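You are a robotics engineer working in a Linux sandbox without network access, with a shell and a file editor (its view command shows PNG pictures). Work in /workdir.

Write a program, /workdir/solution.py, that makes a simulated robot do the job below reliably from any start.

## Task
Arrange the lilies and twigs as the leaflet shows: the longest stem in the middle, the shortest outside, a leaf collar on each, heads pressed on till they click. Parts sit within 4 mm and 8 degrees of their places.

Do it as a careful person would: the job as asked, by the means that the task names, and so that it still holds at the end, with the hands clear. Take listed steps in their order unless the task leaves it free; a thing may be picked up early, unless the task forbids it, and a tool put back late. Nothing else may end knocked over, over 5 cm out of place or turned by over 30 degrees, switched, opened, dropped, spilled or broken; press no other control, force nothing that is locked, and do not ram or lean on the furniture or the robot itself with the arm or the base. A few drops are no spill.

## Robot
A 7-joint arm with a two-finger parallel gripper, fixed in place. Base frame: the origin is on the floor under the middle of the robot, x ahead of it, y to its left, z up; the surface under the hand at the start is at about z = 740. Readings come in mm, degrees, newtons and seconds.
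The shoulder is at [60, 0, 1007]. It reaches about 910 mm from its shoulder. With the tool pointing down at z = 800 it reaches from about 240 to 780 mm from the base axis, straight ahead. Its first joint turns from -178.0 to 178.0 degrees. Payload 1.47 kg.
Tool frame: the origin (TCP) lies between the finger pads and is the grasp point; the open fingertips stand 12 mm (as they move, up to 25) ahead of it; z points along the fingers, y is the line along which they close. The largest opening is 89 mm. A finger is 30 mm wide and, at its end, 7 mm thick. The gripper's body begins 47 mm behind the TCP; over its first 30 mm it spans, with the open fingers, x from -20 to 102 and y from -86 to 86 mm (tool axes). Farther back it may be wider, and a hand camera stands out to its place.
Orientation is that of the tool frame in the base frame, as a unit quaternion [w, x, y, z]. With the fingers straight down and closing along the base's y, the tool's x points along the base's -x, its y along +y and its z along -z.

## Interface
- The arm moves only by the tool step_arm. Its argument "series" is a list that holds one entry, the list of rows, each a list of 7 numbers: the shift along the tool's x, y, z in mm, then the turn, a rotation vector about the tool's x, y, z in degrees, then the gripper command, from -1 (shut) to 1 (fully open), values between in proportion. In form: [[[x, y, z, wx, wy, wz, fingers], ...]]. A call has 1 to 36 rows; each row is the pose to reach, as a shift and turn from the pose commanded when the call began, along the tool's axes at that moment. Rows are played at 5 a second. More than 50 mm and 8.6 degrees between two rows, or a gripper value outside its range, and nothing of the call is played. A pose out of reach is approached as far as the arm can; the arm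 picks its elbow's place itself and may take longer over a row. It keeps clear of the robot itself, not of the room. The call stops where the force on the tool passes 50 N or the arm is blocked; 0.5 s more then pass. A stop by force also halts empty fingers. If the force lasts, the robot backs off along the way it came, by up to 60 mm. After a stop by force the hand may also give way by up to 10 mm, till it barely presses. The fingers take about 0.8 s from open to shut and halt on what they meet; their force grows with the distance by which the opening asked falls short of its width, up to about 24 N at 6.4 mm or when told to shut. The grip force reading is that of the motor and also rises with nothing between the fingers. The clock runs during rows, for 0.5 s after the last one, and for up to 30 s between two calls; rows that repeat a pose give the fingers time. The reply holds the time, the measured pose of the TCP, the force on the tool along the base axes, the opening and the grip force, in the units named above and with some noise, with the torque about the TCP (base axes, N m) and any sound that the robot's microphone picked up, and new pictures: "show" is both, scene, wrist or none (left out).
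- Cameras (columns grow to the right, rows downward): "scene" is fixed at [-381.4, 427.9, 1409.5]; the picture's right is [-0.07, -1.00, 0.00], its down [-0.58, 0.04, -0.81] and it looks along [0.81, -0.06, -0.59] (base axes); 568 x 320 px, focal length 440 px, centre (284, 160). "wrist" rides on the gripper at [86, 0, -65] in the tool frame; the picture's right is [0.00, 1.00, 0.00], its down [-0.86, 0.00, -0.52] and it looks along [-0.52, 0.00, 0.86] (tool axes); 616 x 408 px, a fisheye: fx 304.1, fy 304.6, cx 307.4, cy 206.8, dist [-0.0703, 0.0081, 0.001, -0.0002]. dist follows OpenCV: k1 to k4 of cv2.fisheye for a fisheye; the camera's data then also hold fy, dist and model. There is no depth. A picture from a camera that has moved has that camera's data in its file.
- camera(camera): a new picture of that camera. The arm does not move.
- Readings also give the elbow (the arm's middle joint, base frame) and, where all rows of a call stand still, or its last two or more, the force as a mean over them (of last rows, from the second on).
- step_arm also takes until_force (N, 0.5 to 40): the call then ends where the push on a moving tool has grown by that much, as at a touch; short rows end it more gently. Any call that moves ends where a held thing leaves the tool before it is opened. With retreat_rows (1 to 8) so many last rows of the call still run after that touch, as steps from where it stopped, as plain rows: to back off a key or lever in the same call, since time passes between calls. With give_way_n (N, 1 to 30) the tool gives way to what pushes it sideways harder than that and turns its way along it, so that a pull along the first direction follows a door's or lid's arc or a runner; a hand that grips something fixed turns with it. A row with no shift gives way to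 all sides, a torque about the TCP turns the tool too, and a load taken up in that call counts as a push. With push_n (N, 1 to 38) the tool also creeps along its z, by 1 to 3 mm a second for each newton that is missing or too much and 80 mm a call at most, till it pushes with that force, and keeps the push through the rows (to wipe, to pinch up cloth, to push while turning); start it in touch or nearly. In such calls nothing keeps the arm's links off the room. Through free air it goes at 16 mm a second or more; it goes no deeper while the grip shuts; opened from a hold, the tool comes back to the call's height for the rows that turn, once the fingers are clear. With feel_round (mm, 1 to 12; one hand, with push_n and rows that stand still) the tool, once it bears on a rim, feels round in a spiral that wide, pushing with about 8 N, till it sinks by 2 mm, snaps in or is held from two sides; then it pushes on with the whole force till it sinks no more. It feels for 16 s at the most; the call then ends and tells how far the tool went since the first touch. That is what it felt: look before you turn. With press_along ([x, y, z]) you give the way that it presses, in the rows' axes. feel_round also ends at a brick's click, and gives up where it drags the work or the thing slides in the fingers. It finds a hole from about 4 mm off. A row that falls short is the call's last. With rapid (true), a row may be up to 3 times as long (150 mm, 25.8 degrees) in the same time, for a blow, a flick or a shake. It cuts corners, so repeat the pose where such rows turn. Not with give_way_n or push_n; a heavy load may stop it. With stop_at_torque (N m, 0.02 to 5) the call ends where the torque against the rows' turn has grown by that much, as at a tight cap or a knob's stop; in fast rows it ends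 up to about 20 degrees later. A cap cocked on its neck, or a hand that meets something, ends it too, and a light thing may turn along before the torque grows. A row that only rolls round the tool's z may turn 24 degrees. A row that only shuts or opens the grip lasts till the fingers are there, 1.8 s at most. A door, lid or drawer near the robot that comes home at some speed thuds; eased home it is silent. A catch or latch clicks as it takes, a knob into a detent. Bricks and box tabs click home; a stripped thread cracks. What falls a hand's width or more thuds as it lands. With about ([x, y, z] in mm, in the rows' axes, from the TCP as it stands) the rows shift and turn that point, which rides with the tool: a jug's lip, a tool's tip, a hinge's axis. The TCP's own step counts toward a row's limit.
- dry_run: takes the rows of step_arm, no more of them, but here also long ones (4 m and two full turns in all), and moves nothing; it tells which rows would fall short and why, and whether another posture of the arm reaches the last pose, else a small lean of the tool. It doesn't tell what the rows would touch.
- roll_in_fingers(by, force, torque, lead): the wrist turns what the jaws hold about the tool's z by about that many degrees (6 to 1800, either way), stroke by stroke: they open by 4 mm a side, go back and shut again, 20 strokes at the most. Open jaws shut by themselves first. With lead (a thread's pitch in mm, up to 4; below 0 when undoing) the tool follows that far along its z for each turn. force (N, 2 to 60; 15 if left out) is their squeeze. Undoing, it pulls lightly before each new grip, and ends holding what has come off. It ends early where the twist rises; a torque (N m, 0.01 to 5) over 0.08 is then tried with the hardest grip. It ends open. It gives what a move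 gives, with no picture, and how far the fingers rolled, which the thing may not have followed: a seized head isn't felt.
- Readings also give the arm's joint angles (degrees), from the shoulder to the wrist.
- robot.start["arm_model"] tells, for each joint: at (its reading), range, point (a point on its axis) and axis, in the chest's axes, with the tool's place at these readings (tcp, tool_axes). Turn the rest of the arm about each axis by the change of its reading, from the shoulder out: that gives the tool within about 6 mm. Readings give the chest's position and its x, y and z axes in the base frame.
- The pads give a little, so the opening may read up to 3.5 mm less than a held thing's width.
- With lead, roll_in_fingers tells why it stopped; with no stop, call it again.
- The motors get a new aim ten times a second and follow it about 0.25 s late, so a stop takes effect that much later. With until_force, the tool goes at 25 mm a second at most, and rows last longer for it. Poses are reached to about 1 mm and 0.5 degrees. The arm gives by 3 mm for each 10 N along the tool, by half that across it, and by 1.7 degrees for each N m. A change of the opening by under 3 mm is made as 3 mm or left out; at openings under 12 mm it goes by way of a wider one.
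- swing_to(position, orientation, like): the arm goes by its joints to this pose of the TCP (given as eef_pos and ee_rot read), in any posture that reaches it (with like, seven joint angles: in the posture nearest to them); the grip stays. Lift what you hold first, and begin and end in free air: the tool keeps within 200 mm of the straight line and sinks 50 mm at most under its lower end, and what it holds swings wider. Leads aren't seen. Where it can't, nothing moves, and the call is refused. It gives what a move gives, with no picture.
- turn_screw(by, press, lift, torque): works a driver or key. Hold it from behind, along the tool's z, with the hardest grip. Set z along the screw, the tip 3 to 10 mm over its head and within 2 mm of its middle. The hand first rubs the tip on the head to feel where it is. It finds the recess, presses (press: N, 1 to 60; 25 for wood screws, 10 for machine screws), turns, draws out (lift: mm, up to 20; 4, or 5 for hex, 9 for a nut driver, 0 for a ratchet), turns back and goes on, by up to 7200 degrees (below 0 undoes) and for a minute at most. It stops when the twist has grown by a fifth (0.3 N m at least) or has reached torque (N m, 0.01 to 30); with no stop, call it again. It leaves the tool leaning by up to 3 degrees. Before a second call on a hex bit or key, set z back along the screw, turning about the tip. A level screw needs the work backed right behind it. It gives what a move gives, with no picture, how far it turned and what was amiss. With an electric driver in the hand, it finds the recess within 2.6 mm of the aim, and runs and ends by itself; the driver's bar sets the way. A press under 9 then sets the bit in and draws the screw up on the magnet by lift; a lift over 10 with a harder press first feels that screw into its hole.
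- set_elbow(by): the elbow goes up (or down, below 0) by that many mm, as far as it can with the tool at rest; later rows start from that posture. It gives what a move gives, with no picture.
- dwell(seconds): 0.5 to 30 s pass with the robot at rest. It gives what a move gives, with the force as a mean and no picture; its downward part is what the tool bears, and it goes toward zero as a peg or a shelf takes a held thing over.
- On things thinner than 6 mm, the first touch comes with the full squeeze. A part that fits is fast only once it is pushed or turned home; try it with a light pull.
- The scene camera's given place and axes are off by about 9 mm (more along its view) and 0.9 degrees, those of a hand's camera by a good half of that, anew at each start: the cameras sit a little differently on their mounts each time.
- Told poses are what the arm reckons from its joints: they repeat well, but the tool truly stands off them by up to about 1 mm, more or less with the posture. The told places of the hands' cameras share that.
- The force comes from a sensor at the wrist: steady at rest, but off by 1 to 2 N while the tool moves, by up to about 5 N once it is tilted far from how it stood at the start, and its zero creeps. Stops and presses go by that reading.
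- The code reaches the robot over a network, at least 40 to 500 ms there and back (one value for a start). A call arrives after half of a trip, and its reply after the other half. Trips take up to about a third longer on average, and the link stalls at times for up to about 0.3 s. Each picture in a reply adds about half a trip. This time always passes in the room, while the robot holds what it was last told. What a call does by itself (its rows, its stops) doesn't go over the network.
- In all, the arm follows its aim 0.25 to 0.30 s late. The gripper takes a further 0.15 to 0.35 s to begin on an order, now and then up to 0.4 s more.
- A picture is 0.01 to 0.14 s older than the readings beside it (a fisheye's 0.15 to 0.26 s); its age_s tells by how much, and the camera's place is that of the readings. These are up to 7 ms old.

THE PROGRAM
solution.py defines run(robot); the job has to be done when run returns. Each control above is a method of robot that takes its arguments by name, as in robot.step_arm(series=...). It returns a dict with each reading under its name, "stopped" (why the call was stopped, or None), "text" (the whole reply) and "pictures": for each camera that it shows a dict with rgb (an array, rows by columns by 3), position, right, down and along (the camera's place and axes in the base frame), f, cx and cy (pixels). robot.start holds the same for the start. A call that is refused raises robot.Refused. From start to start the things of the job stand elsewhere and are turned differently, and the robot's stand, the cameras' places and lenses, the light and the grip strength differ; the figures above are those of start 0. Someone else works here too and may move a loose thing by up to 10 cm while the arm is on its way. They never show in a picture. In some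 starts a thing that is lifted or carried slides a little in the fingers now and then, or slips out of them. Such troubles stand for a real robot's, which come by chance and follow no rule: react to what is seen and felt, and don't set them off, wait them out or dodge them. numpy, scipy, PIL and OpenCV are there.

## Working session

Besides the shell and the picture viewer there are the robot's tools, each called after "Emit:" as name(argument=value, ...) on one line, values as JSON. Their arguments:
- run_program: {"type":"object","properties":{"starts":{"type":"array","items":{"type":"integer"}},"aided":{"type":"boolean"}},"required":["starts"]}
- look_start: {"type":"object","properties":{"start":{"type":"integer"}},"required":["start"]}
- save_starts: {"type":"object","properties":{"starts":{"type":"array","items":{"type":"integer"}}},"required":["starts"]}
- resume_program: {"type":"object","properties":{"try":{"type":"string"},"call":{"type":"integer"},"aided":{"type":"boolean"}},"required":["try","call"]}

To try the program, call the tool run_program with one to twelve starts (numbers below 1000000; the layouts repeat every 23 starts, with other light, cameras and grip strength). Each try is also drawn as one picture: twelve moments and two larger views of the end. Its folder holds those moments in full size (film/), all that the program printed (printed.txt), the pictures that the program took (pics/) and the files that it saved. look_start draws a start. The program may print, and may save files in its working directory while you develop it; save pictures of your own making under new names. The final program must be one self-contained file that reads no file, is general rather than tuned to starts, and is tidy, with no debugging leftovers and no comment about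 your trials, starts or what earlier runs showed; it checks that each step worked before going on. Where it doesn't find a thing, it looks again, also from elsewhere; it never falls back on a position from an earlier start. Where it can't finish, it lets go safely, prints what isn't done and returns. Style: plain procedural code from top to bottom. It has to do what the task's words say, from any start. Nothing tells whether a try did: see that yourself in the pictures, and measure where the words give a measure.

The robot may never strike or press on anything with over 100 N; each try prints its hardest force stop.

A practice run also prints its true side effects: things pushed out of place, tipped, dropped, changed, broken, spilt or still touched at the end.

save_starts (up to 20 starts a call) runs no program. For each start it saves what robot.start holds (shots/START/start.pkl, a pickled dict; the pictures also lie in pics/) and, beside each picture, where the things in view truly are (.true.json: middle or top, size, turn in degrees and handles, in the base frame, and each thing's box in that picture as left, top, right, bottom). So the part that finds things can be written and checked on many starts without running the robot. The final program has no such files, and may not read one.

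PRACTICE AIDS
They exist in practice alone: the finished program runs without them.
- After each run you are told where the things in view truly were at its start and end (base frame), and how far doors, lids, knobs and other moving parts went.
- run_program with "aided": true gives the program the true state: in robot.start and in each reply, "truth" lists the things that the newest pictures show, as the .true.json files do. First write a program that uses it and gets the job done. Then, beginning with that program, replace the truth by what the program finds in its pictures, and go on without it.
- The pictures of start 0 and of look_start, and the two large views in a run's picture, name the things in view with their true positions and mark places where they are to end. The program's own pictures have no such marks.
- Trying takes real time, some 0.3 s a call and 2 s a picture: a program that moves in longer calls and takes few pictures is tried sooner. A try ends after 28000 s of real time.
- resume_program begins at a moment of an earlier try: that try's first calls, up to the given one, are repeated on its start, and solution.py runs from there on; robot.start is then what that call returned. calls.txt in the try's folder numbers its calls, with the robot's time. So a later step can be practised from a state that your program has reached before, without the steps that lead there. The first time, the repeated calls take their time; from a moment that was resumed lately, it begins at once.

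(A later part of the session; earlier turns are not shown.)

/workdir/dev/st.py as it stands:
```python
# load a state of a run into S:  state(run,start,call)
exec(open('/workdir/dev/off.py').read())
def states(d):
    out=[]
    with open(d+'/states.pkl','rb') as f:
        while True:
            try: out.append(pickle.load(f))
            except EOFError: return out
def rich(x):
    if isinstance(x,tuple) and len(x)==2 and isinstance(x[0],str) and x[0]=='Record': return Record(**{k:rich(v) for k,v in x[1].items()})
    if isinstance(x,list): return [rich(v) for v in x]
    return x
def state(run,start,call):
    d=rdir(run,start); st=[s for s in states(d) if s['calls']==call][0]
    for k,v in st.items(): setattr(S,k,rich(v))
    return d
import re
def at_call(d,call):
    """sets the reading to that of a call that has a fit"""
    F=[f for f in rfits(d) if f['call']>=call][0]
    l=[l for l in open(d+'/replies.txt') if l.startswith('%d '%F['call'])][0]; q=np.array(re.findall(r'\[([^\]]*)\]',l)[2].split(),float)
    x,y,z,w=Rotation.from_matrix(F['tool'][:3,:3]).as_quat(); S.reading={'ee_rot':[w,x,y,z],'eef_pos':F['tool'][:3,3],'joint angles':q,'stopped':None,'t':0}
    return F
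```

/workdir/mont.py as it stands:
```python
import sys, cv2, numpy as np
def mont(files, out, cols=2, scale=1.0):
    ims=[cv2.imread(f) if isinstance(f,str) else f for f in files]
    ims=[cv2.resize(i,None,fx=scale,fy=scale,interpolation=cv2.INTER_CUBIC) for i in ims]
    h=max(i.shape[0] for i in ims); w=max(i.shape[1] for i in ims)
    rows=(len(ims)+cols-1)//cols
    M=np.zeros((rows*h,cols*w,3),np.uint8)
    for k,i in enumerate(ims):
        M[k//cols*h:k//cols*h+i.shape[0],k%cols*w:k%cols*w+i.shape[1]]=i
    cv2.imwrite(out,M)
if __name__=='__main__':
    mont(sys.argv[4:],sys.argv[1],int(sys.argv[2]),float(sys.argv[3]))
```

```bash
cd /workdir && cat src/p7*.py
```

```text
# ---------------------------------------------------------------- taking a part

# How unsure a part's seat in the fingers is, when it is snug and when it has slid.
IN_HAND_SPREADS = {"twig": ((1, 0.5, 0.7, 1.5, 0.7, 5), (3, 0.7, 5, 2.5, 5, 20)),
                   "stem": ((0.7, 0.3, 0.7, 0.4, 0.7, 0), (2, 0.4, 5, 0.7, 5, 0)),
                   "collar": ((0.8, 0.3, 0.5, 0.7, 1.2, 2), (4, 0.5, 3, 4, 10, 8)),
                   "head": ((1, 0.5, 1, 1.5, 2, 0.7), (4, 0.7, 4, 3, 10, 2))}


def see_part(part, views, spread):
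    """Measures a loose part afresh; one that fits badly may have been turned over or aside."""
    others = all_but(part)
    clear = unconfused(views, part)
    if match(shape_at(part.kind, part.pose), part.pose, clear)[1] < 0.5:
        clear = views
    pose, score = refit(part.kind, part.pose, clear, spread, 2 * spread)
    log_fit('part', part.kind, part.pose, pose, score, clear)  #D
    if score < max(GOOD_MATCH[part.kind] + 0.15, SURE_MATCH[part.kind]) and part.step is None:
        known, S.parts = S.parts, others[:]
        find_parts(views, middle_of(part), 50)
        for found in S.parts[len(others):]:
            if found.kind == part.kind and found.score > score + 0.08:
                pose, score = found.pose, found.score
                log_fit('anew', part.kind, part.pose, pose, score, clear)  #D
        S.parts = known
    latest, seen = match(shape_at(part.kind, pose), pose, clear[-1:])
    if score < FAIR_MATCH or seen > 0.25 and latest < POOR_MATCH:
        lose(part)
        raise Trouble(f"the {NAMES[part.kind]} is not where it was")
    part.pose = pose


def approach(part, grasp, places):
    """Brings the open fingers near the part, looking at it on the way; gives the grasp to use."""
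    if not 15 < S.order < 35:
        ready_fingers(25)
    views = []
    for attempt in range(4):
        travel(grasp.tool @ shift(z=-70), grasp.joints, grasp.tool)
        if views:
            set_fingers(grasp.opening)
            views = views[:2] + [look(grasp.tool @ shift(z=-42))]
            see_part(part, views, 1)
        else:
            views = look_twice(grasp.tool @ shift(z=-70))
            check_fixtures(views)
            review(views, middle_of(part))
            if part not in S.parts:
                raise Trouble(f"the {NAMES[part.kind]} has been moved")
            see_part(part, views, 3)
        before, grasp = grasp, plan_grasp(part, places, grasp)
        if grasp is None:
            raise Trouble(f"the {NAMES[part.kind]} cannot be taken as it lies")
        distance, angle = apart(before.tool, grasp.tool)
        if len(views) == 3 and distance < 8 and angle < 12 and grasp.width == before.width:
            return grasp
        if angle > 60 and attempt < 2:
            views = []
    travel(grasp.tool @ shift(z=-70), grasp.joints, grasp.tool)
    set_fingers(grasp.opening)
    return grasp


def grip(part, grasp, places):
    """Closes the fingers on a part, with a grasp that lets it be put at one of the places."""
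    part.failures += 1
    grasp = approach(part, grasp, places)
    part.tried.append(grasp.style)
    check_arm_room(grasp.tool)
    go(grasp.tool @ shift(z=-36))
    feel_toward(grasp.tool, 5)
    if apart(tool_pose(), grasp.tool)[0] > 4:
        raise Trouble(f"the fingers met something on their way to the {NAMES[part.kind]}")
    set_fingers(0)
    log('gap', S.gap, grasp.width, vec6(inv(grasp.tool) @ tool_pose()))  #D
    slack = min(2.5 + 0.08 * grasp.width, 4)
    if not -slack < S.gap - grasp.width < (1.3 if part.kind == "collar" and places.direct else slack):
        set_fingers(grasp.opening)
        raise Trouble(f"the fingers did not close on the {NAMES[part.kind]} as planned")
    S.parts.remove(part)
    short = (inv(tool_pose()) @ grasp.tool)[:3, 3] * [1, 0, 1]
    S.load = Record(kind=part.kind, part=part, grasp=grasp, failures=0,
                    in_hand=pose_of(short) @ grasp.in_hand)


def take(part, grasp, places):
    """Grips a part and lifts it clear."""
    grip(part, grasp, places)
    way = part.pose[:3, 2] if part.pose[2, 2] > 0.9 else UP
    height = 75 if over_fixture("stand", part.pose[None, :3, 3])[0] else 55
    if not feel_toward(pose_of(height * way) @ tool_pose(), 8, 5):
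        raise Trouble(f"the {NAMES[part.kind]} caught on something")


def see_load(views):
    """Measures how the part sits in the fingers, from what these views have in common.

    A rod that is seen end on cannot be measured."""
    shape, before, pivot = SHAPES[S.load.kind], S.load.in_hand, S.load.grasp.pivot
    if S.load.kind in RODS and unit((inv(before @ pivot) @ S.camera)[:3, 3])[2] > cos(15):
        return
    still = [Record(lens=views[0].lens, told=S.camera, maps=np.min([v.maps for v in views], 0),
                    known=np.min([v.known for v in views], 0))]
    snug, slid = IN_HAND_SPREADS[SORTS[S.load.kind]]
    poses = [fit(shape, before, still, snug, pivot=pivot, trust=0.004),
             fit(shape, fit(shape, before, still, slid, band=3, pivot=pivot, trust=0.004), still,
                 snug, pivot=pivot, trust=0.002)]
    scores = [match(shape, pose, still)[0] for pose in poses]
    S.load.in_hand = poses[int(scores[1] > scores[0] + 0.05)]
    log_fit('load', S.load.kind, before, S.load.in_hand, scores, views)  #D


# ---------------------------------------------------------------- checking what is in place

def parts_in(socket):
    return [part for part in S.parts if part.step is not None and STEPS[part.step][1] == socket]


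def see_stand(views):
    """Measures the stand afresh by its sockets, if enough of them show well."""
    shape, before = SHAPES["sockets"], S.fixtures["stand"]
    poses = [fit(shape, pose, views, (1.2, 1.2, 0, 0, 0, 0.3), 10, trust=0.003)
             for pose in (before, fit(shape, before, views, (5, 5, 0, 0, 0, 1.5), 8, band=3))]
    scores, seen = np.transpose([match(shape, pose, views) for pose in poses])
    best = int(scores[1] > scores[0] + 0.05)
    if scores[best] > 0.16 and seen.min() * len(views) > 0.8:
        S.fixtures["stand"] = poses[best]
    log_fit('stand', 'stand', before, S.fixtures["stand"], (*scores, seen.min() * len(views)), views)  #D


def see_placed(part, views):
    """Measures a part that is in place, which may lean a little in its socket.

    A rod takes along what it carries. Gives how well the part shows, and whether enough of it
    is in view to judge by."""
    kind, socket, _ = STEPS[part.step]
    stand, before, views = S.fixtures["stand"], place_of(part), unconfused(views, part)
    shape, hole = shape_at(kind, before), stand @ SOCKETS[socket]
    pivot = shift(z=SOCKET_DEPTH / 2 - (inv(place_of(stem_in(socket))) @ before)[2, 3])
    spread = (0.7, 0.7, 0, 1.8, 1.8, 0) if kind in RODS else (1, 1, 2, 1.2, 1.2, 5)
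    pose = fit(shape, before, views, spread, pivot=pivot, trust=0.003)
    lean = angle_between(pose[:3, 2], hole[:3, 2])
    if kind in RODS and lean > 4.5:
        pose = between(hole @ turn(z=bearing((inv(hole) @ pose)[:3, 0])), pose, [3 / lean])[0]
        pose = fit(shape, pose, views, (0.7, 0.7, 0, 0.8, 0.8, 0), pivot=pivot, trust=0.003)
    if kind == "collar" and match(shape, pose, views)[0] < GOOD_MATCH[kind]:
        spin, height = combinations(np.arange(0, 180, 10), np.arange(0, 40, 8))
        other = max(nominal_pose(part.step) @ shift(z=height) @ turn(z=spin),
                    key=lambda trial: np.prod(match(shape, trial, views)))
        other = fit(shape, other, views, spread, pivot=pivot, trust=0.003)
        pose = other if match(shape, other, views)[0] > GOOD_MATCH[kind] else pose
    score, seen = match(shape, pose, views)
    in_view = seen * len(views) > 0.3
    if score > FAIR_MATCH and in_view and angle_between(pose[:3, 2], hole[:3, 2]) < 7:
        carry(parts_in(socket) if kind in RODS else [part], inv(stand) @ pose @ inv(part.pose))
    log_fit('placed%d' % socket, kind, before, pose, (score, seen, *(misfit(part) if kind not in RODS else ())), views)  #D
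    return score, in_view


def misfit(part):
    """How much too high a collar or a head sits, and how far it is turned off its direction."""
    error, period = inv(nominal_pose(part.step)) @ place_of(part), 180 if part.kind == "collar" else 60
    return error[2, 3], (bearing(error[:3, 0]) + period / 2) % period - period / 2


def is_askew(part):
    if part.kind != "collar" or part.step is None:
        return False
    height, twist = misfit(part)
    return height > 3.5 or abs(twist) > (6.5 if len(parts_in(STEPS[part.step][1])) > 2 else 4.5)


def confirm(part, views):
    """Makes sure that a part is in its place, in doubt by looks from the sides; else it is lost."""
    score, in_view = see_placed(part, views)
    if score > FAIR_MATCH and in_view and not is_askew(part):
        return
    score, in_view = see_placed(part, look_around(middle_of(part), 230, (-45, 45), tilt=45))
    if score < 0.26 and in_view:
        for gone in parts_in(STEPS[part.step][1]) if part.kind in RODS else [part]:
            lose(gone)
        raise Trouble(f"a {NAMES[part.kind]} is not in its place")


def inspect():
    """Looks over the whole arrangement; the stems show by what they carry."""
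    views = look_around(point_of(S.fixtures["stand"], z=120), 330, (-40, 40), tilt=35)
    check_fixtures(views)
    for part in [part for part in S.parts if part.kind not in STEM_LENGTH]:
        confirm(part, views)


# ---------------------------------------------------------------- putting a part in place

# How far to aim toward the hand and across at first: thin things look a little nearer than they are.
FIRST_OFFSETS = {"twig": (-0.4, 0), "stem": (-0.6, 0), "collar": (-0.6, 0), "head": (-2.1, 0)}


def see_place(step, views):
    """Measures the socket or the stem that is to take the part in the fingers."""
    kind, socket, _ = STEPS[step]
    views = [blank_out(view, [piece for piece, _ in pieces_of(kind, view.tool @ S.load.in_hand)])
             for view in views]
    see_stand(views)
    if kind not in RODS:
        score, in_view = see_placed(stem_in(socket), views)
        if score < 0.26 and in_view:
            confirm(stem_in(socket), [])
            raise Trouble("the stem was hard to see")


def plan_for_load(places):
    plan = plan_put(S.load, S.load.grasp, S.load.in_hand, places)
    if plan is None:
        S.load.failures += 2
        raise Trouble(f"the {NAMES[S.load.kind]} cannot be put down as it is held")
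    return plan


def tool_over(plan, height=0.0):
    """The tool's pose that holds the part this far over its place."""
    return pose_of(height * plan.way) @ plan.pose @ inv(S.load.in_hand)


def height_over(plan):
    return (tool_pose()[:3, 3] - tool_over(plan)[:3, 3]) @ plan.way


def line_up(step):
    """Brings the part just over its place, looking at both on the way; gives the plan."""
    plan = plan_for_load(places_for(step))
    for _ in range(3):
        travel(plan.hover, plan.joints, tool_over(plan))
        views = look_twice(plan.hover)
        check_fixtures(views)
        see_load(views)
        see_place(step, views)
        before, plan = plan, plan_for_load(places_for(step))
        if apart(before.hover, plan.hover)[1] < 20:
            break
    travel(plan.hover, plan.joints, tool_over(plan))
    check_arm_room(tool_over(plan))
    relative = inv(nominal_pose(step)) @ plan.pose
    for _ in range(3):
        near = tool_over(plan, plan.entry + 15)
        views = views[:2] + look_twice(near, 20)
        see_load(views[2:])
        see_place(step, views)
        plan.pose = nominal_pose(step) @ relative
        if apart(near, tool_over(plan, plan.entry + 15))[0] < 7:
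            break
    return plan


def engage(plan):
    """Lowers the part until it has gone in, trying a little aside whenever it meets the rim.

    The trials begin about where the last parts of its sort went in."""
    kind, aim, usual = S.load.kind, plan.pose, S.offsets[SORTS[S.load.kind]]
    across = unit(np.cross(plan.way, tool_pose()[:3, 1]))
    sideways = np.array([across, np.cross(plan.way, across)])
    inside = 8 if kind == "collar" else plan.entry - min(12, 0.45 * plan.entry)
    lattice = np.transpose(combinations(range(-2, 3), range(-2, 3))) @ [[1.6, 0], [0.8, 1.39]]
    for offset in sorted(lattice, key=lambda offset: norm(offset * [1, 1.3] + [0.1, 0]))[:13]:
        plan.pose = pose_of((usual + offset) @ sideways) @ aim
        go(tool_over(plan, plan.entry + 7))
        free = feel_toward(tool_over(plan, -6 if kind in HEADS else -2), 4.5, 2)
        log('engage', usual + offset, free, 'height %.1f of %.1f' % (height_over(plan), plan.entry), S.reading['force'])  #D
        beside = kind in HEADS and free and not S.clicked and height_over(plan) < -4
        if height_over(plan) < inside and not beside:
            S.offsets[SORTS[kind]] = usual + 0.4 * offset
            return
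        go(tool_over(plan, max(plan.entry, height_over(plan)) + 7), 10 if beside else 30)
        if beside:
            break
    raise Trouble(f"the {NAMES[kind]} does not go in")


def press_home(plan):
    """Presses a head on, harder and harder until it clicks or slides in the fingers; eases off."""
    aim = tool_pose()
    for depth in () if S.clicked else (10, 4, 4, 4, 4):
        push, height = pose_of(-depth * plan.way), height_over(plan)
        free = feel_toward(push @ tool_pose(), 25, 0.5)
        aim = push @ aim if free else tool_pose()
        log('press', free, S.clicked, 'height %.1f' % height_over(plan), S.reading['force'])  #D
        if S.clicked or height_over(plan) < min(-3, height - 0.8 * depth):
            break
    play(inv(aim) @ tool_pose(), 5)
    if not S.clicked:
        go(tool_over(plan, plan.entry + 25), 10)
        raise Trouble("the head did not click")


def stand_upright(socket):
    """Brings the lily whose head is in the fingers onto the axis of its upright socket."""
    pivot, stem = point_of(S.fixtures["stand"] @ SOCKETS[socket], z=SOCKET_DEPTH / 2), stem_in(socket)
    axis = unit(point_of(tool_pose() @ S.load.in_hand, z=HEAD_HEIGHT) - pivot)
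    raising = pose_of(pivot) @ turn(*np.degrees(np.cross(axis, UP))) @ pose_of(-pivot)
    log('upright', np.degrees(np.cross(axis, UP)))  #D
    feel_toward(raising @ tool_pose(), 5, 1.5)
    carry(parts_in(socket), SOCKETS[socket] @ turn(z=bearing(stem.pose[:3, 0])) @ inv(stem.pose))


def draw_away(end):
    """Draws the empty hand toward this pose, as far as the arm reaches with ease."""
    way = between(tool_pose(), end, np.linspace(0.5, 1, 6))
    feel_toward(way[np.nonzero(reach_left(way) > 6)[0].max(initial=0)], 6, 5)


def let_go(plan, step=None):
    """Opens the fingers and draws the hand away; gives the part."""
    load, S.load = S.load, None
    part, pose = load.part, tool_pose() @ load.in_hand
    if step is not None:
        spin = bearing((inv(nominal_pose(step)) @ pose)[:3, 0])
        pose = inv(S.fixtures["stand"]) @ nominal_pose(step) @ turn(z=spin)
    part.pose, part.step, part.failures = pose, step, 0
    S.parts.append(part)
    set_fingers(load.grasp.opening)
    here = tool_pose()
    draw_away(here @ shift(z=-65) if plan.along_tool else pose_of(65 * plan.way) @ here)
    return part


def check_placed(part):
    views = look_twice(tool_pose())
    see_stand(views)
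    confirm(part, views)


def put(step):
    """Puts the part in the fingers in its place and checks it there."""
    kind, socket, _ = STEPS[step]
    plan = line_up(step)
    S.clicked = False
    engage(plan)
    if kind in HEADS:
        press_home(plan)
        if SOCKETS[socket][2, 2] > cos(1):
            stand_upright(socket)
    check_placed(let_go(plan, step))


def straighten(collar):
    """Turns a collar to its direction by pushing a leaf, which also lets it slide down."""
    def next_nudge():
        height, twist = misfit(collar)
        plan = plan_nudge(collar, 10 if height > 3.5 and abs(twist) < 4.5 else -twist)
        if plan is None:
            raise Trouble("a leaf collar sits askew and cannot be reached")
        travel(plan.hover, plan.joints, plan.push[0])
        return plan

    collar.failures += 1
    ready_fingers(0)
    views = look_twice(next_nudge().hover)
    check_fixtures(views)
    see_stand(views)
    see_placed(collar, views)
    if not is_askew(collar):
        return
    plan = next_nudge()
    if not feel_toward(plan.push[0], 4):
        raise Trouble("the fingers met something on their way to a leaf")
    send(inv(tool_pose()) @ plan.push[1:], until_force=4)
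    collar.pose = collar.pose @ turn(z=plan.angle)
    go(plan.off, 10)
    draw_away(plan.off @ shift(z=-55))
    check_placed(collar)


# ---------------------------------------------------------------- making parts easier to take

def set_aside():
    """Puts the part in the fingers back in the rack, or down on a free spot of the table."""
    plan = plan_for_load(spare_places(S.load.part))
    for _ in range(2):
        travel(plan.hover, plan.joints, tool_over(plan))
        views = look_twice(plan.hover, 20)
        see_load(views)
        before, plan = plan, plan_for_load(spare_places(S.load.part))
        if apart(before.hover, plan.hover)[0] < 60:
            break
    travel(plan.hover, plan.joints, tool_over(plan))
    check_arm_room(tool_over(plan))
    if plan.entry:
        engage(plan)
    else:
        go(tool_over(plan, 10))
        feel_toward(tool_over(plan, -14), 4, 2)
    let_go(plan)


def move_aside(part):
    """Lays a part where it is easy to take; tells whether there was a way to do so."""
    part.pose, step, part.step = place_of(part), part.step, None
    places = spare_places(part)
    grasp = plan_grasp(part, places)
    if grasp is None:
        if step is not None:
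            part.pose, part.step = inv(S.fixtures["stand"]) @ part.pose, step
        return False
    take(part, grasp, places)
    set_aside()
    return True


def free_up(parts):
    """Lays one of these parts better, if need be after moving away what hems it in."""
    for part in parts:
        if move_aside(part):
            return
    for part in parts:
        def distance(other):
            return norm((middle_of(other) - middle_of(part))[:2]) - 40 * (other.kind in RODS)
        near = [other for other in S.parts if other is not part and distance(other) < 100
                and (other.step is None or other.kind == "twig")]
        for other in sorted(near, key=distance):
            if move_aside(other) and move_aside(part):
                return
    lose(parts[0])
    raise Trouble(f"no {NAMES[parts[0].kind]} can be taken as it lies")


def in_the_way(part):
    """Whether a loose part lies on the stand, or would be hard to take once the rods stand there."""
    if part.step is not None or part.failures > 2:
        return False
    if over_fixture("stand", hull_points(part.kind, part.pose)).any():
        return True
    near = over_fixture("stand", middle_of(part)[None], 140)[0]
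    if not near or next_step() > 0 or part.kind in RODS or part.tried:
        return False
    known = S.parts
    S.parts = known + rods_in_place()
    cost = min((grasp.cost for grasp in feasible_grasps(part, direct=True)), default=np.inf)
    S.parts = known
    return cost > 90


# ---------------------------------------------------------------- the job

def fetch(step):
    """Takes a part for this step, or else makes one easier to take."""
    kind, places = STEPS[step][0], places_for(step)
    if not loose_parts(kind):
        search_table(kind)
    options = [(plan_grasp(part, places), part) for part in loose_parts(kind) if part.failures < 3]
    options = [(grasp.total + 60 * part.failures, grasp, part) for grasp, part in options if grasp]
    if not options:
        return free_up(sorted(loose_parts(kind), key=lambda part: part.failures))
    _, grasp, part = min(options, key=lambda option: option[0])
    if kind not in HEADS or grasp.put.exact or part.tried or not move_aside(part):
        take(part, grasp, places)


def next_step():
    return min(set(range(len(STEPS) + 1)) - {part.step for part in S.parts})


def askew_collars():
    return [part for part in S.parts if is_askew(part)]


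def advance(step):
    """Does the next thing that the job calls for; tells whether all is done."""
    if S.load and (step == len(STEPS) or S.load.kind != STEPS[step][0] or S.load.failures > 2):
        return set_aside()
    if not S.load:
        search_last_seen()
        for collar in askew_collars():
            if collar.failures < 5:
                return straighten(collar)
        for part in filter(in_the_way, S.parts[:]):
            if move_aside(part):
                return False
        if step == len(STEPS):
            inspect()
            return all(collar.failures >= 5 for collar in askew_collars())
        fetch(step)
    if S.load:
        put(step)
    return False


def work():
    """Goes through the leaflet's steps, beginning a step again whenever it does not work out."""
    tries, setback = np.zeros(len(STEPS) + 1, int), None
    while tries[step := next_step()] < 14:
        tries[step] += 1
        try:
            log_step(step)  #D
            if setback:
                setback = None
                back_away()
            if advance(step):
                log('tries', tries.tolist())  #D
                return
        except (Trouble, S.robot.Refused, ValueError) as trouble:
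            log('TROUBLE', trouble, __import__('traceback').format_exc() if isinstance(trouble, ValueError) else '')  #D
            setback = trouble
            if S.load:
                S.load.failures += 1
    raise Trouble(setback or "a step took too many tries")


def let_go_safely():
    """Puts down whatever is still held and takes the hand up out of the way."""
    for action in (set_aside, put_down_here):
        if S.load:
            with suppress(Trouble, S.robot.Refused):
                back_away()
                action()
    with suppress(Trouble, S.robot.Refused):
        if clearance(tool_pose()[None])[0] < 40:
            look_around(point_of(S.fixtures["stand"], z=120), 400)


def put_down_here():
    feel_toward(shift(z=S.table - tool_pose()[2, 3]) @ tool_pose(), 4, 8)
    let_go(Record(way=UP, along_tool=True))


def report():
    placed = {part.step for part in S.parts}
    for step, (kind, socket, _) in enumerate(STEPS):
        if step not in placed:
            print(f"Not done: the {NAMES[kind]} at socket {socket + 1}.")
    for collar in askew_collars():
        print(f"Not done: the leaf collar at socket {STEPS[collar.step][1] + 1} sits askew.")
    if next_step() == len(STEPS) and not askew_collars():
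        print("All twigs, stems, collars and heads are in place.")


def begin(robot):
    S.robot, S.load, S.clicked = robot, None, False
    note(robot.start)
    S.order, S.arm = FULL_GAP, arm_model(robot.start)
    S.camera, S.mount = inv(tool_pose()) @ told_eye(robot.start["pictures"]["wrist"]), np.eye(4)
    S.table, S.fixtures, S.parts, S.last_seen = 740, {}, [], []
    S.floor, S.offsets = S.table + 280, dict(FIRST_OFFSETS)


def run(robot):
    begin(robot)
    try:
        first_survey()
        work()
    except (Trouble, robot.Refused) as trouble:
        print(f"Giving up: {trouble}.")
    if "stand" in S.fixtures:
        let_go_safely()
    report()
```

```bash
cd /workdir && cat dev/hook.py; cat dev/ed.py; cat build.py; cat sm; cat lg; cat dev/t28.py
```

```text
# dev hook
import pickle as _pk, time as _tm
np.set_printoptions(precision=1, suppress=True, linewidth=200)
S.calls = -1; S.pics = -1; S.t0 = _tm.time()
def vec6(T): return np.r_[T[:3,3],rotation_vector(T)]
def log(*a):
    with open('log.txt','a') as f: print(*a,file=f)
def log_reply(r):
    S.calls += 1; S.pics += 'wrist' in (r.get('pictures') or {})
    h=[l for l in r['text'].splitlines() if l.startswith('heard')]
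    with open('replies.txt','a') as f: print(S.calls,r['t'],r['eef_pos'],r['force'],r['finger_gap'],r.get('grasp_force'),np.round(r['joint angles']),r.get('stopped'),h,file=f)
    if r.get('stopped') and 'force on the tool changed' not in r['stopped'] or h: log('  call',S.calls,r.get('stopped'),h)
    if r.get('truth'): S.truth=r['truth']
def log_view(v):
    v.number=S.pics; v.gap=S.gap
def _true(kind,pose):
    T=getattr(S,'truth',None)
    if not T or kind not in NAMES: return ''
    c={'twig':106.5,'collar':15.3,'white':31.5,'yellow':31.5}.get(kind) or STEM_LENGTH[kind]/2
    p=point_of(pose,z=c); T=[t for t in T if kind in t['name']]
    if not T: return ''
    t=min(T,key=lambda t:norm(p-t['centre']))
    return 'ERR %s tilt %.0f/%s yaw %.0f/%s'%(p-t['centre'],np.degrees(np.arccos(min(1,pose[2,2]))),t['tilt'],bearing(pose[:3,0]),t['yaw'])
def log_fit(tag,kind,before,after,score,views):
    world=tool_pose()@after if tag=='load' else after
    d=inv(before)@after
    if tag=='load': d=inv(S.load.grasp.pivot)@d@S.load.grasp.pivot
    log('  fit',tag,kind,'#%d p%d'%(S.calls,S.pics),'d',vec6(d),'score',' '.join('%.2f'%x for x in np.ravel(score)),_true(kind,world))
    with open('fits.pkl','ab') as f: _pk.dump(dict(tag=tag,kind=kind,call=S.calls,before=before,after=after,score=score,views=[(v.number,v.gap) for v in views],tool=tool_pose(),
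        cast=S.cast,mount=S.mount,camera=S.camera,pivot=S.load.grasp.pivot if S.load else None,in_hand=S.load.in_hand if S.load else None,truth=getattr(S,'truth',None),
        parts=[(p.kind,place_of(p),p.step) for p in S.parts],fixtures=dict(S.fixtures)),f)
def log_world():
    log('world call',S.calls,'t',S.reading['t'],'mount',np.round(vec6(S.mount),2).tolist(),'table',S.table,{k:missing(k) for k in NAMES if missing(k)},'stand',vec6(S.fixtures['stand']))
    _pk.dump((S.fixtures,[vars(p) for p in S.parts],S.outline,S.cast,S.mount,S.camera),open('world.pkl','wb'))
def log_grasps(*a): pass

def _plain(x):
    if isinstance(x,Record): return ('Record',{k:_plain(v) for k,v in vars(x).items()})
    if isinstance(x,list): return [_plain(v) for v in x]
    return x
def _rich(x):
    if isinstance(x,tuple) and len(x)==2 and isinstance(x[0],str) and x[0]=='Record': return Record(**{k:_rich(v) for k,v in x[1].items()})
    if isinstance(x,list): return [_rich(v) for v in x]
    return x
def log_step(step):
    log('=== step', step, STEPS[step:step+1], 'call', S.calls, 't %.0f real %.0f'%(S.reading['t'],_tm.time()-S.t0))
    st={k:_plain(v) for k,v in vars(S).items() if k not in ('robot','reading','truth','t0')}
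    st['reading']={k:v for k,v in S.reading.items() if k in ('ee_rot','eef_pos','joint angles','finger_gap','t','stopped','force')}
    with open('states.pkl','ab') as f: _pk.dump(st,f)
DEFAULTS={'offsets':dict(FIRST_OFFSETS)}
import re
def sub(f,a,b,n=1):
    p=f'/workdir/src/{f}.py'; s=open(p).read()
    assert s.count(a)>=1,(f,a[:70]); assert n==0 or s.count(a)==n,(f,a[:70],s.count(a))
    open(p,'w').write(s.replace(a,b))
def fn(f,name,new):
    """replaces the top-level function by new text"""
    p=f'/workdir/src/{f}.py'; s=open(p).read()
    m=re.search(r'^def %s\(.*?(?=^\n\n(?=\S)|\Z)'%name,s,re.S|re.M); assert m,name
    new=new.strip('\n')
    open(p,'w').write(s[:m.start()]+new+'\n'+s[m.end():] if new else s[:m.start()]+s[m.end()+2:])
import glob,sys,re
src=''.join(open(f).read() for f in sorted(glob.glob('/workdir/src/p?.py')))
if len(sys.argv)>1 and sys.argv[1]=='final':
    src=''.join(l for l in src.splitlines(True) if not l.rstrip().endswith('#D'))
else:
    src+=open('/workdir/dev/hook.py').read()
    for extra in sys.argv[1:]: src+=open(extra).read()
compile(src,'solution.py','exec')
open('/workdir/solution.py','w').write(src)
print(len(src.splitlines()),'lines')
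#!/bin/bash
# sm run start : one-line-per-event summary
f=$(printf "runs/%03d_start%s/log.txt" $1 $2)
awk '/^=== step/{if(l)print l; l="s"$3" #"$(NF-4)" "; next} /^TROUBLE/{l=l" !"substr($0,9,60); next} /^engage/{l=l" e"; next} /^gap/{l=l" g"$2; next} /^gone/{l=l" GONE-"$2; next} /^  found/{l=l" f"; next} /^nudge plan/{l=l" N"$3; next} /^untwist/{l=l" U"; next} /fit anew/{l=l" ANEW"; next} /^  call/{if($0!~/snap/)l=l" ["substr($0,8,90)"]"; next} /^fixture/{l=l" FIX"} /^world/{l=substr($0,1,30)} END{print l}' $f | grep -vE "^s[0-9]+ #[0-9]+  (U )?g[0-9.]+ (U )?e$"
#!/bin/bash
# lg run start [from-step [to-step]]
f=$(printf "runs/%03d_start%s/log.txt" $1 $2)
awk -v a=${3:-0} -v b=${4:-${3:-99}} 'BEGIN{s=-1} /^=== step/{s=$3} s>=a&&s<=b' $f | sed 's/array//g; s/np.float64//g; s/  */ /g; s/\[ /[/g' | cut -c1-${W:-165}
# single socket fit vs engage outcome
exec(open('/workdir/dev/st.py').read())
angle=np.arange(0,360,20); ring=vectors(cos(angle),sin(angle),0)
ONE=Record(tubes=[(np.eye(4),8,6.3,23,6.3,BRASS,())],rims=[(np.vstack([7*ring,4*ring])+SOCKET_DEPTH*UP,np.vstack([ring,-ring]),LIGHT)],middle=0,band=1.4)
out=[]
for d in sum([sorted(glob.glob(f'/workdir/runs/{int(r):03d}_start*')) for r in sys.argv[1:]],[]):
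    L=open(d+'/log.txt').read().split('\n')
    for F in rfits(d):
        if F['tag']!='stand' or len(F['views'])!=4 or F['in_hand'] is None: continue
        i=[k for k,l in enumerate(L) if 'fit stand stand #%d '%F['call'] in l][0]
        kind=L[i-1].split()[2]
        if kind not in RODS: continue
        E=[]
        for l in L[i+1:]:
            if l.startswith('engage'): E.append(l)
            else: break
        if not E: continue
        V=rviews(d,F); V=[blank_out(v,[p for p,_ in pieces_of(kind,v.tool@F['in_hand'])]) for v in V]
        foot=(F['tool']@F['in_hand'])[:3,3]; k=np.argmin([norm((point_of(F['after']@s,z=42)-foot)[:2]) for s in SOCKETS])
        P=F['after']@SOCKETS[k]
        Q=fit(ONE,P,V,(2.5,2.5,0,0,0,0),6,band=2.2); Q=fit(ONE,Q,V,(0.8,0.8,0,0,0,0),8)
        R=fit(ONE,Q,V,(0.8,0.8,1,0,0,0),8)
        way=P[:3,2]; across=unit(np.cross(way,F['tool'][:3,1])); B=np.array([across,np.cross(way,across),way])
        offs=[np.array(re.findall(r'\[([^\]]*)\]',e)[0].split(),float) for e in E]; h=[float(re.findall(r'height (\S+) of (\S+)',e)[0][0])-float(re.findall(r'height (\S+) of (\S+)',e)[0][1]) for e in E]
        ok=h[-1]<-5
        out.append((d,F['call'],kind,B@(Q-P)[:3,3],B@(R-P)[:3,3],offs,ok,match(ONE,Q,V)))
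        if len(E)>1 or norm(out[-1][3])>1.2: print(d[-11:],F['call'],kind,k,'one',B@(Q-P)[:3,3],'z',B@(R-P)[:3,3],np.round(match(ONE,Q,V),2),'n',len(E),'first',offs[0],'last',offs[-1],ok,flush=True)
pickle.dump(out,open('/tmp/t28.pkl','wb'))
print(len(out),np.percentile([o[7][0] for o in out],[0,5,50]),np.percentile([o[7][1] for o in out],[0,5,50]))
```

```bash
cd /workdir && for d in runs/029_start*; do echo $d $(grep "=== step" $d/log.txt | tail -1) $(wc -l < $d/replies.txt); done; cat runs/02[5-9]_start*/replies.txt | sed -E 's/^.*\] ([^][]*) \[.*$/\1/' | sed -E 's/[0-9.]+/N/g' | sort | uniq -c | sort -rn | head -20; cat runs/0*_start*/replies.txt | grep -o "heard[^]]*" | sed -E 's/[0-9.]+/N/g' | sort | uniq -c | sort -rn | head; cat dev/st.py; cat dev/t30.py dev/t31.py
```

```text
runs/029_start53 === step 19 [] call 719 t 1936 real 1630 727
runs/029_start54 === step 2 [('twig', 7, 0)] call 825 t 2476 real 2163 848
runs/029_start55 === step 19 [] call 914 t 2282 real 2083 922
runs/029_start57 === step 19 [] call 608 t 1643 real 1508 616
runs/029_start58 === step 19 [] call 685 t 1821 real 1753 692
runs/029_start59 === step 19 [] call 557 t 1480 real 1390 566
  16373 None
    580 stopped in row N: the force on the tool changed by as much as was asked; the commanded pose now lies on the row's line, as far along as the tool got
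     10 stopped in row N: the held thing left the tool; the commanded pose is now the measured one
      3 stopped in row N: the force on the tool passed its limit at N N (the readings are from after the stop); the commanded pose is now the measured one
      2 stopped in row N: the arm was blocked (arm near the robot's body); the commanded pose is now the measured one
    130 heard: snap'
      9 heard: thud'
# load a state of a run into S:  state(run,start,call)
exec(open('/workdir/dev/off.py').read())
def states(d):
    out=[]
    with open(d+'/states.pkl','rb') as f:
        while True:
            try: out.append(pickle.load(f))
            except EOFError: return out
def rich(x):
    if isinstance(x,tuple) and len(x)==2 and isinstance(x[0],str) and x[0]=='Record': return Record(**{k:rich(v) for k,v in x[1].items()})
    if isinstance(x,list): return [rich(v) for v in x]
    return x
def state(run,start,call):
    d=rdir(run,start); st=[s for s in states(d) if s['calls']==call][0]
    for k,v in st.items(): setattr(S,k,rich(v))
    return d
import re
def at_call(d,call):
    """sets the reading to that of a call that has a fit"""
    F=[f for f in rfits(d) if f['call']>=call][0]
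    l=[l for l in open(d+'/replies.txt') if l.startswith('%d '%F['call'])][0]; q=np.array(re.findall(r'\[([^\]]*)\]',l)[2].split(),float)
    x,y,z,w=Rotation.from_matrix(F['tool'][:3,:3]).as_quat(); S.reading={'ee_rot':[w,x,y,z],'eef_pos':F['tool'][:3,3],'joint angles':q,'stopped':None,'t':0}
    return F
# candidates for lying twigs, labelled
exec(open('/workdir/dev/st.py').read())
C=[]
_id=identify
def identify(kind,upright,colour,spot,views):
    pose,score=_id(kind,upright,colour,spot,views)
    if kind=='twig' and not upright: C.append(dict(pose=pose,score=score,d=d,F=F,spot=spot,used=[V0.index(v.lens) if False else [i for i,w in enumerate(V) if w.lens is v.lens][0] for v in views],rest=can_rest(kind,pose)))
    return pose,0.0
for run,start,step in ((29,54,2),(29,58,2),(27,40,2),(28,50,1)):
    d=rdir(run,start); st=states(d)[0]
    for k,v in st.items(): setattr(S,k,rich(v))
    FF=[f for f in rfits(d) if f['tag']=='part' and f['kind']=='twig' and abs(f['before'][2,2])<0.7 and len(f['views'])==2]
    for F in FF:
        V=rviews(d,F); S.fixtures=F['fixtures']; S.load=None
        S.parts=[Record(kind=k,pose=p if s is None else inv(S.fixtures['stand'])@p,step=s,failures=0,tried=[]) for k,p,s in F['parts'] if not(k=='twig' and abs(p[2,2])<0.7)]
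        find_parts(V,point_of(F['before'],z=105),300); print(d,F['call'],len(C),flush=True)
    for c in C: c.setdefault('outline',S.outline)
pickle.dump(C,open('/tmp/t30.pkl','wb'))
exec(open('/workdir/dev/st.py').read())
C=pickle.load(open('/tmp/t30.pkl','rb')); ims=[]; last=None
for c in C:
    F=c['F']
    if last!=(c['d'],F['call']):
        V=rviews(c['d'],F); S.fixtures=F['fixtures']; last=(c['d'],F['call'])
        S.parts=[Record(kind=k,pose=p if s is None else inv(S.fixtures['stand'])@p,step=s) for k,p,s in F['parts'] if not(k=='twig' and abs(p[2,2])<0.7)]
        W=without(V,S.parts)
    P=c['pose']; sh=shape_at('twig',P); vals=[];body=[]
    for v in W:
        vals.append(contrast(sh,v,P[None],P[None],P)[0]); body.append(outline(sh,inv(inv(eye_of(v))@P)[:3,3])[3])
    vals,body=np.concatenate(vals),np.concatenate(body); ok=~np.isnan(vals)
    e=min(norm(point_of(P,z=106.5)-t['centre']) for t in F['truth'] if 'twig' in t['name'])
    if c['score']>0.3:
        print(c['d'][-2:],F['call'],'err %4.0f score %.2f rest %d body %.2f/%.2f buds %.2f/%.2f'%(e,c['score'],c['rest'],vals[ok&body].mean(),ok[body].mean(),vals[ok&~body].sum()/((ok&~body).sum()+4),ok[~body].mean()),'z %.0f'%point_of(P,z=105)[2])
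        ims.append(draw(V[0],[('twig',P)],None,130,260))
ims+=[ims[0]*0]*(-len(ims)%7)
cv2.imwrite('/workdir/v/sf.png',np.vstack([np.hstack(ims[i:i+7]) for i in range(0,len(ims),7)]))
```

```bash
cd /workdir && python build.py >/dev/null && cat dev/off.py | head -50; ls /tmp/t30.pkl && python dev/t31.py | sort -k4 -n | awk '{printf "%s | ", $0; if(NR%2==0) print ""}' | sed 's/  */ /g'
```

```text
import sys,time,importlib; sys.path[:0]=['/workdir/dev','/workdir']
import glob,pickle
from cam import survey,load
from mont import mont
for f in sorted(glob.glob('/workdir/src/p?.py')): exec(compile(open(f).read(),f,'exec'))
np.set_printoptions(precision=2, suppress=True, linewidth=170)
import os; DEBUG=os.environ.get("D")
def log(*a):
    if DEBUG: print(*a)
def log_grasps(*a): pass
S.load=None; S.floor=740
def rpose(r):
    w,x,y,z=r['ee_rot']; return pose_of(r['eef_pos'],Rotation.from_quat([x,y,z,w]).as_matrix())
def setup(shots,cal=True):
    shots=[r for r in shots if 'wrist' in r['pictures']]
    pics=[r['pictures']['wrist'] for r in shots]
    S.camera=inv(rpose(shots[0]))@told_eye(pics[0]); S.cast=colour_cast(pics)
    S.mount=calibrate(pics) if cal is True else shift(*cal[:3])@turn(*cal[3:])
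    return [hand_view(p,r['finger_gap']) for p,r in zip(pics,shots)]
def vec6(T): return np.r_[T[:3,3],rotation_vector(T)]
def draw(view,items,centre=None,size=60,out=300):
    c=centre if centre is not None else point_of(items[0][1],z=SHAPES[items[0][0]].middle)
    E=inv(eye_of(view)); l=apply(E,[c]); u,v=[float(a[0]) for a in to_pixels(view.lens,l)]; h=size*304/norm(l); k=out/(2*h)
    M=np.array([[k,0,-(u-h)*k],[0,k,-(v-h)*k]])
    im=cv2.warpAffine(np.ascontiguousarray(view.lens['rgb'][...,::-1]),M,(out,out),flags=cv2.INTER_CUBIC)
    im=np.clip(im*1.25,0,255).astype(np.uint8)
    for kind,pose in items:
        a,b,col,_=outline(shape_at(kind,pose) if pose[2,3]>700 else SHAPES[kind],inv(E@pose)[:3,3]); p=apply(E@pose,(a+b)[:len(a)//2]/2)
        for x,y in zip(*to_pixels(view.lens,p)): cv2.circle(im,(int(round((x-u+h)*k*16)),int(round((y-v+h)*k*16))),16,(0,0,255),-1,cv2.LINE_AA,4)
    return im
def maps_im(view):
    m=view.maps/255.; col=np.array([[120,60,20],[0,200,0],[0,55,130],[255,255,255],[0,230,255],[0,0,0],[30,70,110],[255,0,255],[0,0,0],[0,0,0]])
    im=np.clip(np.einsum('kij,kc->ijc',m,col),0,255).astype(np.uint8); im[np.isnan(view.known)]=(0,0,90); return im
import json
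def rdir(run,start=None):
    return sorted(glob.glob(f'/workdir/runs/{run:03d}_start{"*" if start is None else start}'))[0]
def rpic(d,n):
    n=rnums(d)[n]
    p=json.load(open(f'{d}/pics/{n:03d}_wrist.json')); p['rgb']=cv2.imread(f'{d}/pics/{n:03d}_wrist.png')[...,::-1].copy(); return p
def rnums(d): return sorted(int(os.path.basename(f).split('_')[0]) for f in glob.glob(d+'/pics/*_wrist.json'))
def rfits(d):
    out=[]
    with open(d+'/fits.pkl','rb') as f:
        while True:
            try: out.append(pickle.load(f))
            except EOFError: return out
def rviews(d,F,tool=False):
    S.cast,S.mount,S.camera=F['cast'],F['mount'],F['camera']
    V=[hand_view(rpic(d,n),g) for n,g in F['views']]
    return [Record(**{**vars(v),'told':S.camera}) for v in V] if tool else V
/tmp/t30.pkl
40 138 err 2 score 0.45 rest 1 body 0.35/0.50 buds 0.59/0.70 z 782 | 54 691 err 3 score 0.76 rest 1 body 0.81/0.54 buds 0.50/0.38 z 747 | 
58 231 err 3 score 0.52 rest 1 body 0.51/0.54 buds 0.50/0.39 z 780 | 58 231 err 3 score 0.59 rest 1 body 0.53/0.54 buds 0.34/0.39 z 781 | 
54 838 err 4 score 0.72 rest 0 body 0.80/0.55 buds 0.49/0.55 z 764 | 58 231 err 6 score 0.58 rest 1 body 0.56/0.53 buds 0.58/0.39 z 778 | 
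58 231 err 15 score 0.58 rest 0 body 0.44/0.57 buds 0.32/0.53 z 770 | 58 152 err 25 score 0.61 rest 0 body 0.40/0.54 buds 0.39/0.28 z 750 | 
54 691 err 32 score 0.57 rest 1 body 0.64/0.55 buds 0.37/0.56 z 743 | 54 691 err 32 score 0.57 rest 1 body 0.64/0.55 buds 0.37/0.56 z 743 | 
54 838 err 34 score 0.53 rest 0 body 0.53/0.76 buds 0.51/0.80 z 758 | 58 152 err 34 score 0.60 rest 0 body 0.39/0.55 buds 0.32/0.40 z 761 | 
40 138 err 39 score 0.48 rest 0 body 0.27/0.46 buds 0.27/0.22 z 751 | 54 691 err 62 score 0.50 rest 1 body 0.34/0.39 buds 0.35/0.57 z 781 | 
40 138 err 63 score 0.46 rest 0 body 0.16/0.55 buds 0.13/0.31 z 744 | 58 231 err 88 score 0.35 rest 1 body 0.35/0.36 buds 0.00/0.00 z 807 | 
54 733 err 95 score 0.64 rest 1 body 0.77/0.10 buds 0.27/0.10 z 803 | 58 152 err 120 score 0.76 rest 0 body 0.48/0.46 buds -0.08/0.44 z 769 | 
54 733 err 123 score 0.51 rest 0 body 0.42/0.43 buds 0.12/0.06 z 765 | 58 231 err 123 score 0.68 rest 1 body 0.72/0.09 buds 0.00/0.00 z 805 | 
58 191 err 124 score 0.60 rest 1 body 0.42/0.20 buds 0.00/0.00 z 789 | 54 838 err 126 score 0.74 rest 1 body 0.60/0.72 buds 0.08/0.70 z 773 | 
54 682 err 130 score 0.51 rest 0 body 0.44/0.29 buds 0.25/0.20 z 789 | 58 171 err 132 score 0.43 rest 0 body 0.42/0.21 buds 0.40/0.32 z 750 | 
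54 733 err 149 score 0.53 rest 0 body 0.41/0.54 buds 0.06/0.50 z 774 | 58 152 err 153 score 0.54 rest 1 body 0.60/0.46 buds 0.30/0.38 z 748 | 
40 138 err 156 score 0.62 rest 0 body 0.54/0.50 buds 0.27/0.11 z 762 | 40 138 err 156 score 0.76 rest 0 body 0.77/0.21 buds 0.30/0.02 z 728 | 
58 171 err 160 score 0.47 rest 0 body 0.31/0.35 buds 0.15/0.62 z 758 | 58 152 err 170 score 0.76 rest 0 body 0.61/0.49 buds 0.09/0.50 z 744 | 
54 691 err 173 score 0.86 rest 1 body 0.89/0.12 buds 0.00/0.00 z 767 | 58 152 err 173 score 0.75 rest 0 body 0.60/0.50 buds 0.14/0.50 z 750 | 
40 138 err 179 score 0.59 rest 0 body 0.45/0.47 buds 0.31/0.11 z 745 | 58 191 err 184 score 0.49 rest 1 body 0.50/0.27 buds 0.00/0.00 z 780 | 
54 691 err 190 score 0.83 rest 1 body 0.87/0.12 buds 0.00/0.00 z 748 | 58 171 err 211 score 0.36 rest 1 body 0.37/0.34 buds 0.00/0.00 z 760 | 
54 733 err 225 score 0.31 rest 1 body 0.32/0.38 buds 0.00/0.00 z 805 | 54 838 err 249 score 0.65 rest 0 body 0.14/0.44 buds 0.15/0.50 z 739 | 
54 733 err 250 score 0.46 rest 1 body 0.47/0.33 buds 0.31/0.10 z 787 | 58 171 err 252 score 0.62 rest 1 body 0.62/0.12 buds 0.00/0.00 z 765 | 
58 191 err 263 score 0.61 rest 1 body 0.63/0.21 buds 0.00/0.00 z 781 | 58 191 err 263 score 0.63 rest 0 body 0.58/0.22 buds 0.00/0.00 z 744 | 
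58 191 err 272 score 0.60 rest 0 body 0.62/0.21 buds 0.00/0.00 z 742 | 54 838 err 284 score 0.44 rest 1 body 0.45/0.29 buds 0.00/0.00 z 781 | 
58 191 err 311 score 0.34 rest 1 body 0.28/0.49 buds 0.60/0.22 z 755 | 58 171 err 318 score 0.41 rest 1 body 0.42/0.29 buds 0.00/0.00 z 759 | 
54 733 err 326 score 0.55 rest 1 body 0.30/0.23 buds 0.31/0.16 z 748 | 54 682 err 360 score 0.42 rest 0 body 0.42/0.32 buds 0.00/0.00 z 758 | 
58 171 err 361 score 0.78 rest 1 body 0.86/0.04 buds 0.00/0.00 z 757 | 54 838 err 382 score 0.60 rest 0 body 0.63/0.15 buds 0.00/0.00 z 736 | 
54 682 err 417 score 0.90 rest 1 body 0.96/0.07 buds 0.00/0.00 z 801 | 54 682 err 422 score 0.92 rest 1 body 0.42/0.17 buds 0.00/0.12 z 788 | 
54 682 err 457 score 0.92 rest 1 body 0.99/0.07 buds 0.00/0.00 z 765 | 54 682 err 474 score 0.93 rest 1 body 0.27/0.26 buds -0.04/0.44 z 748 | 
```

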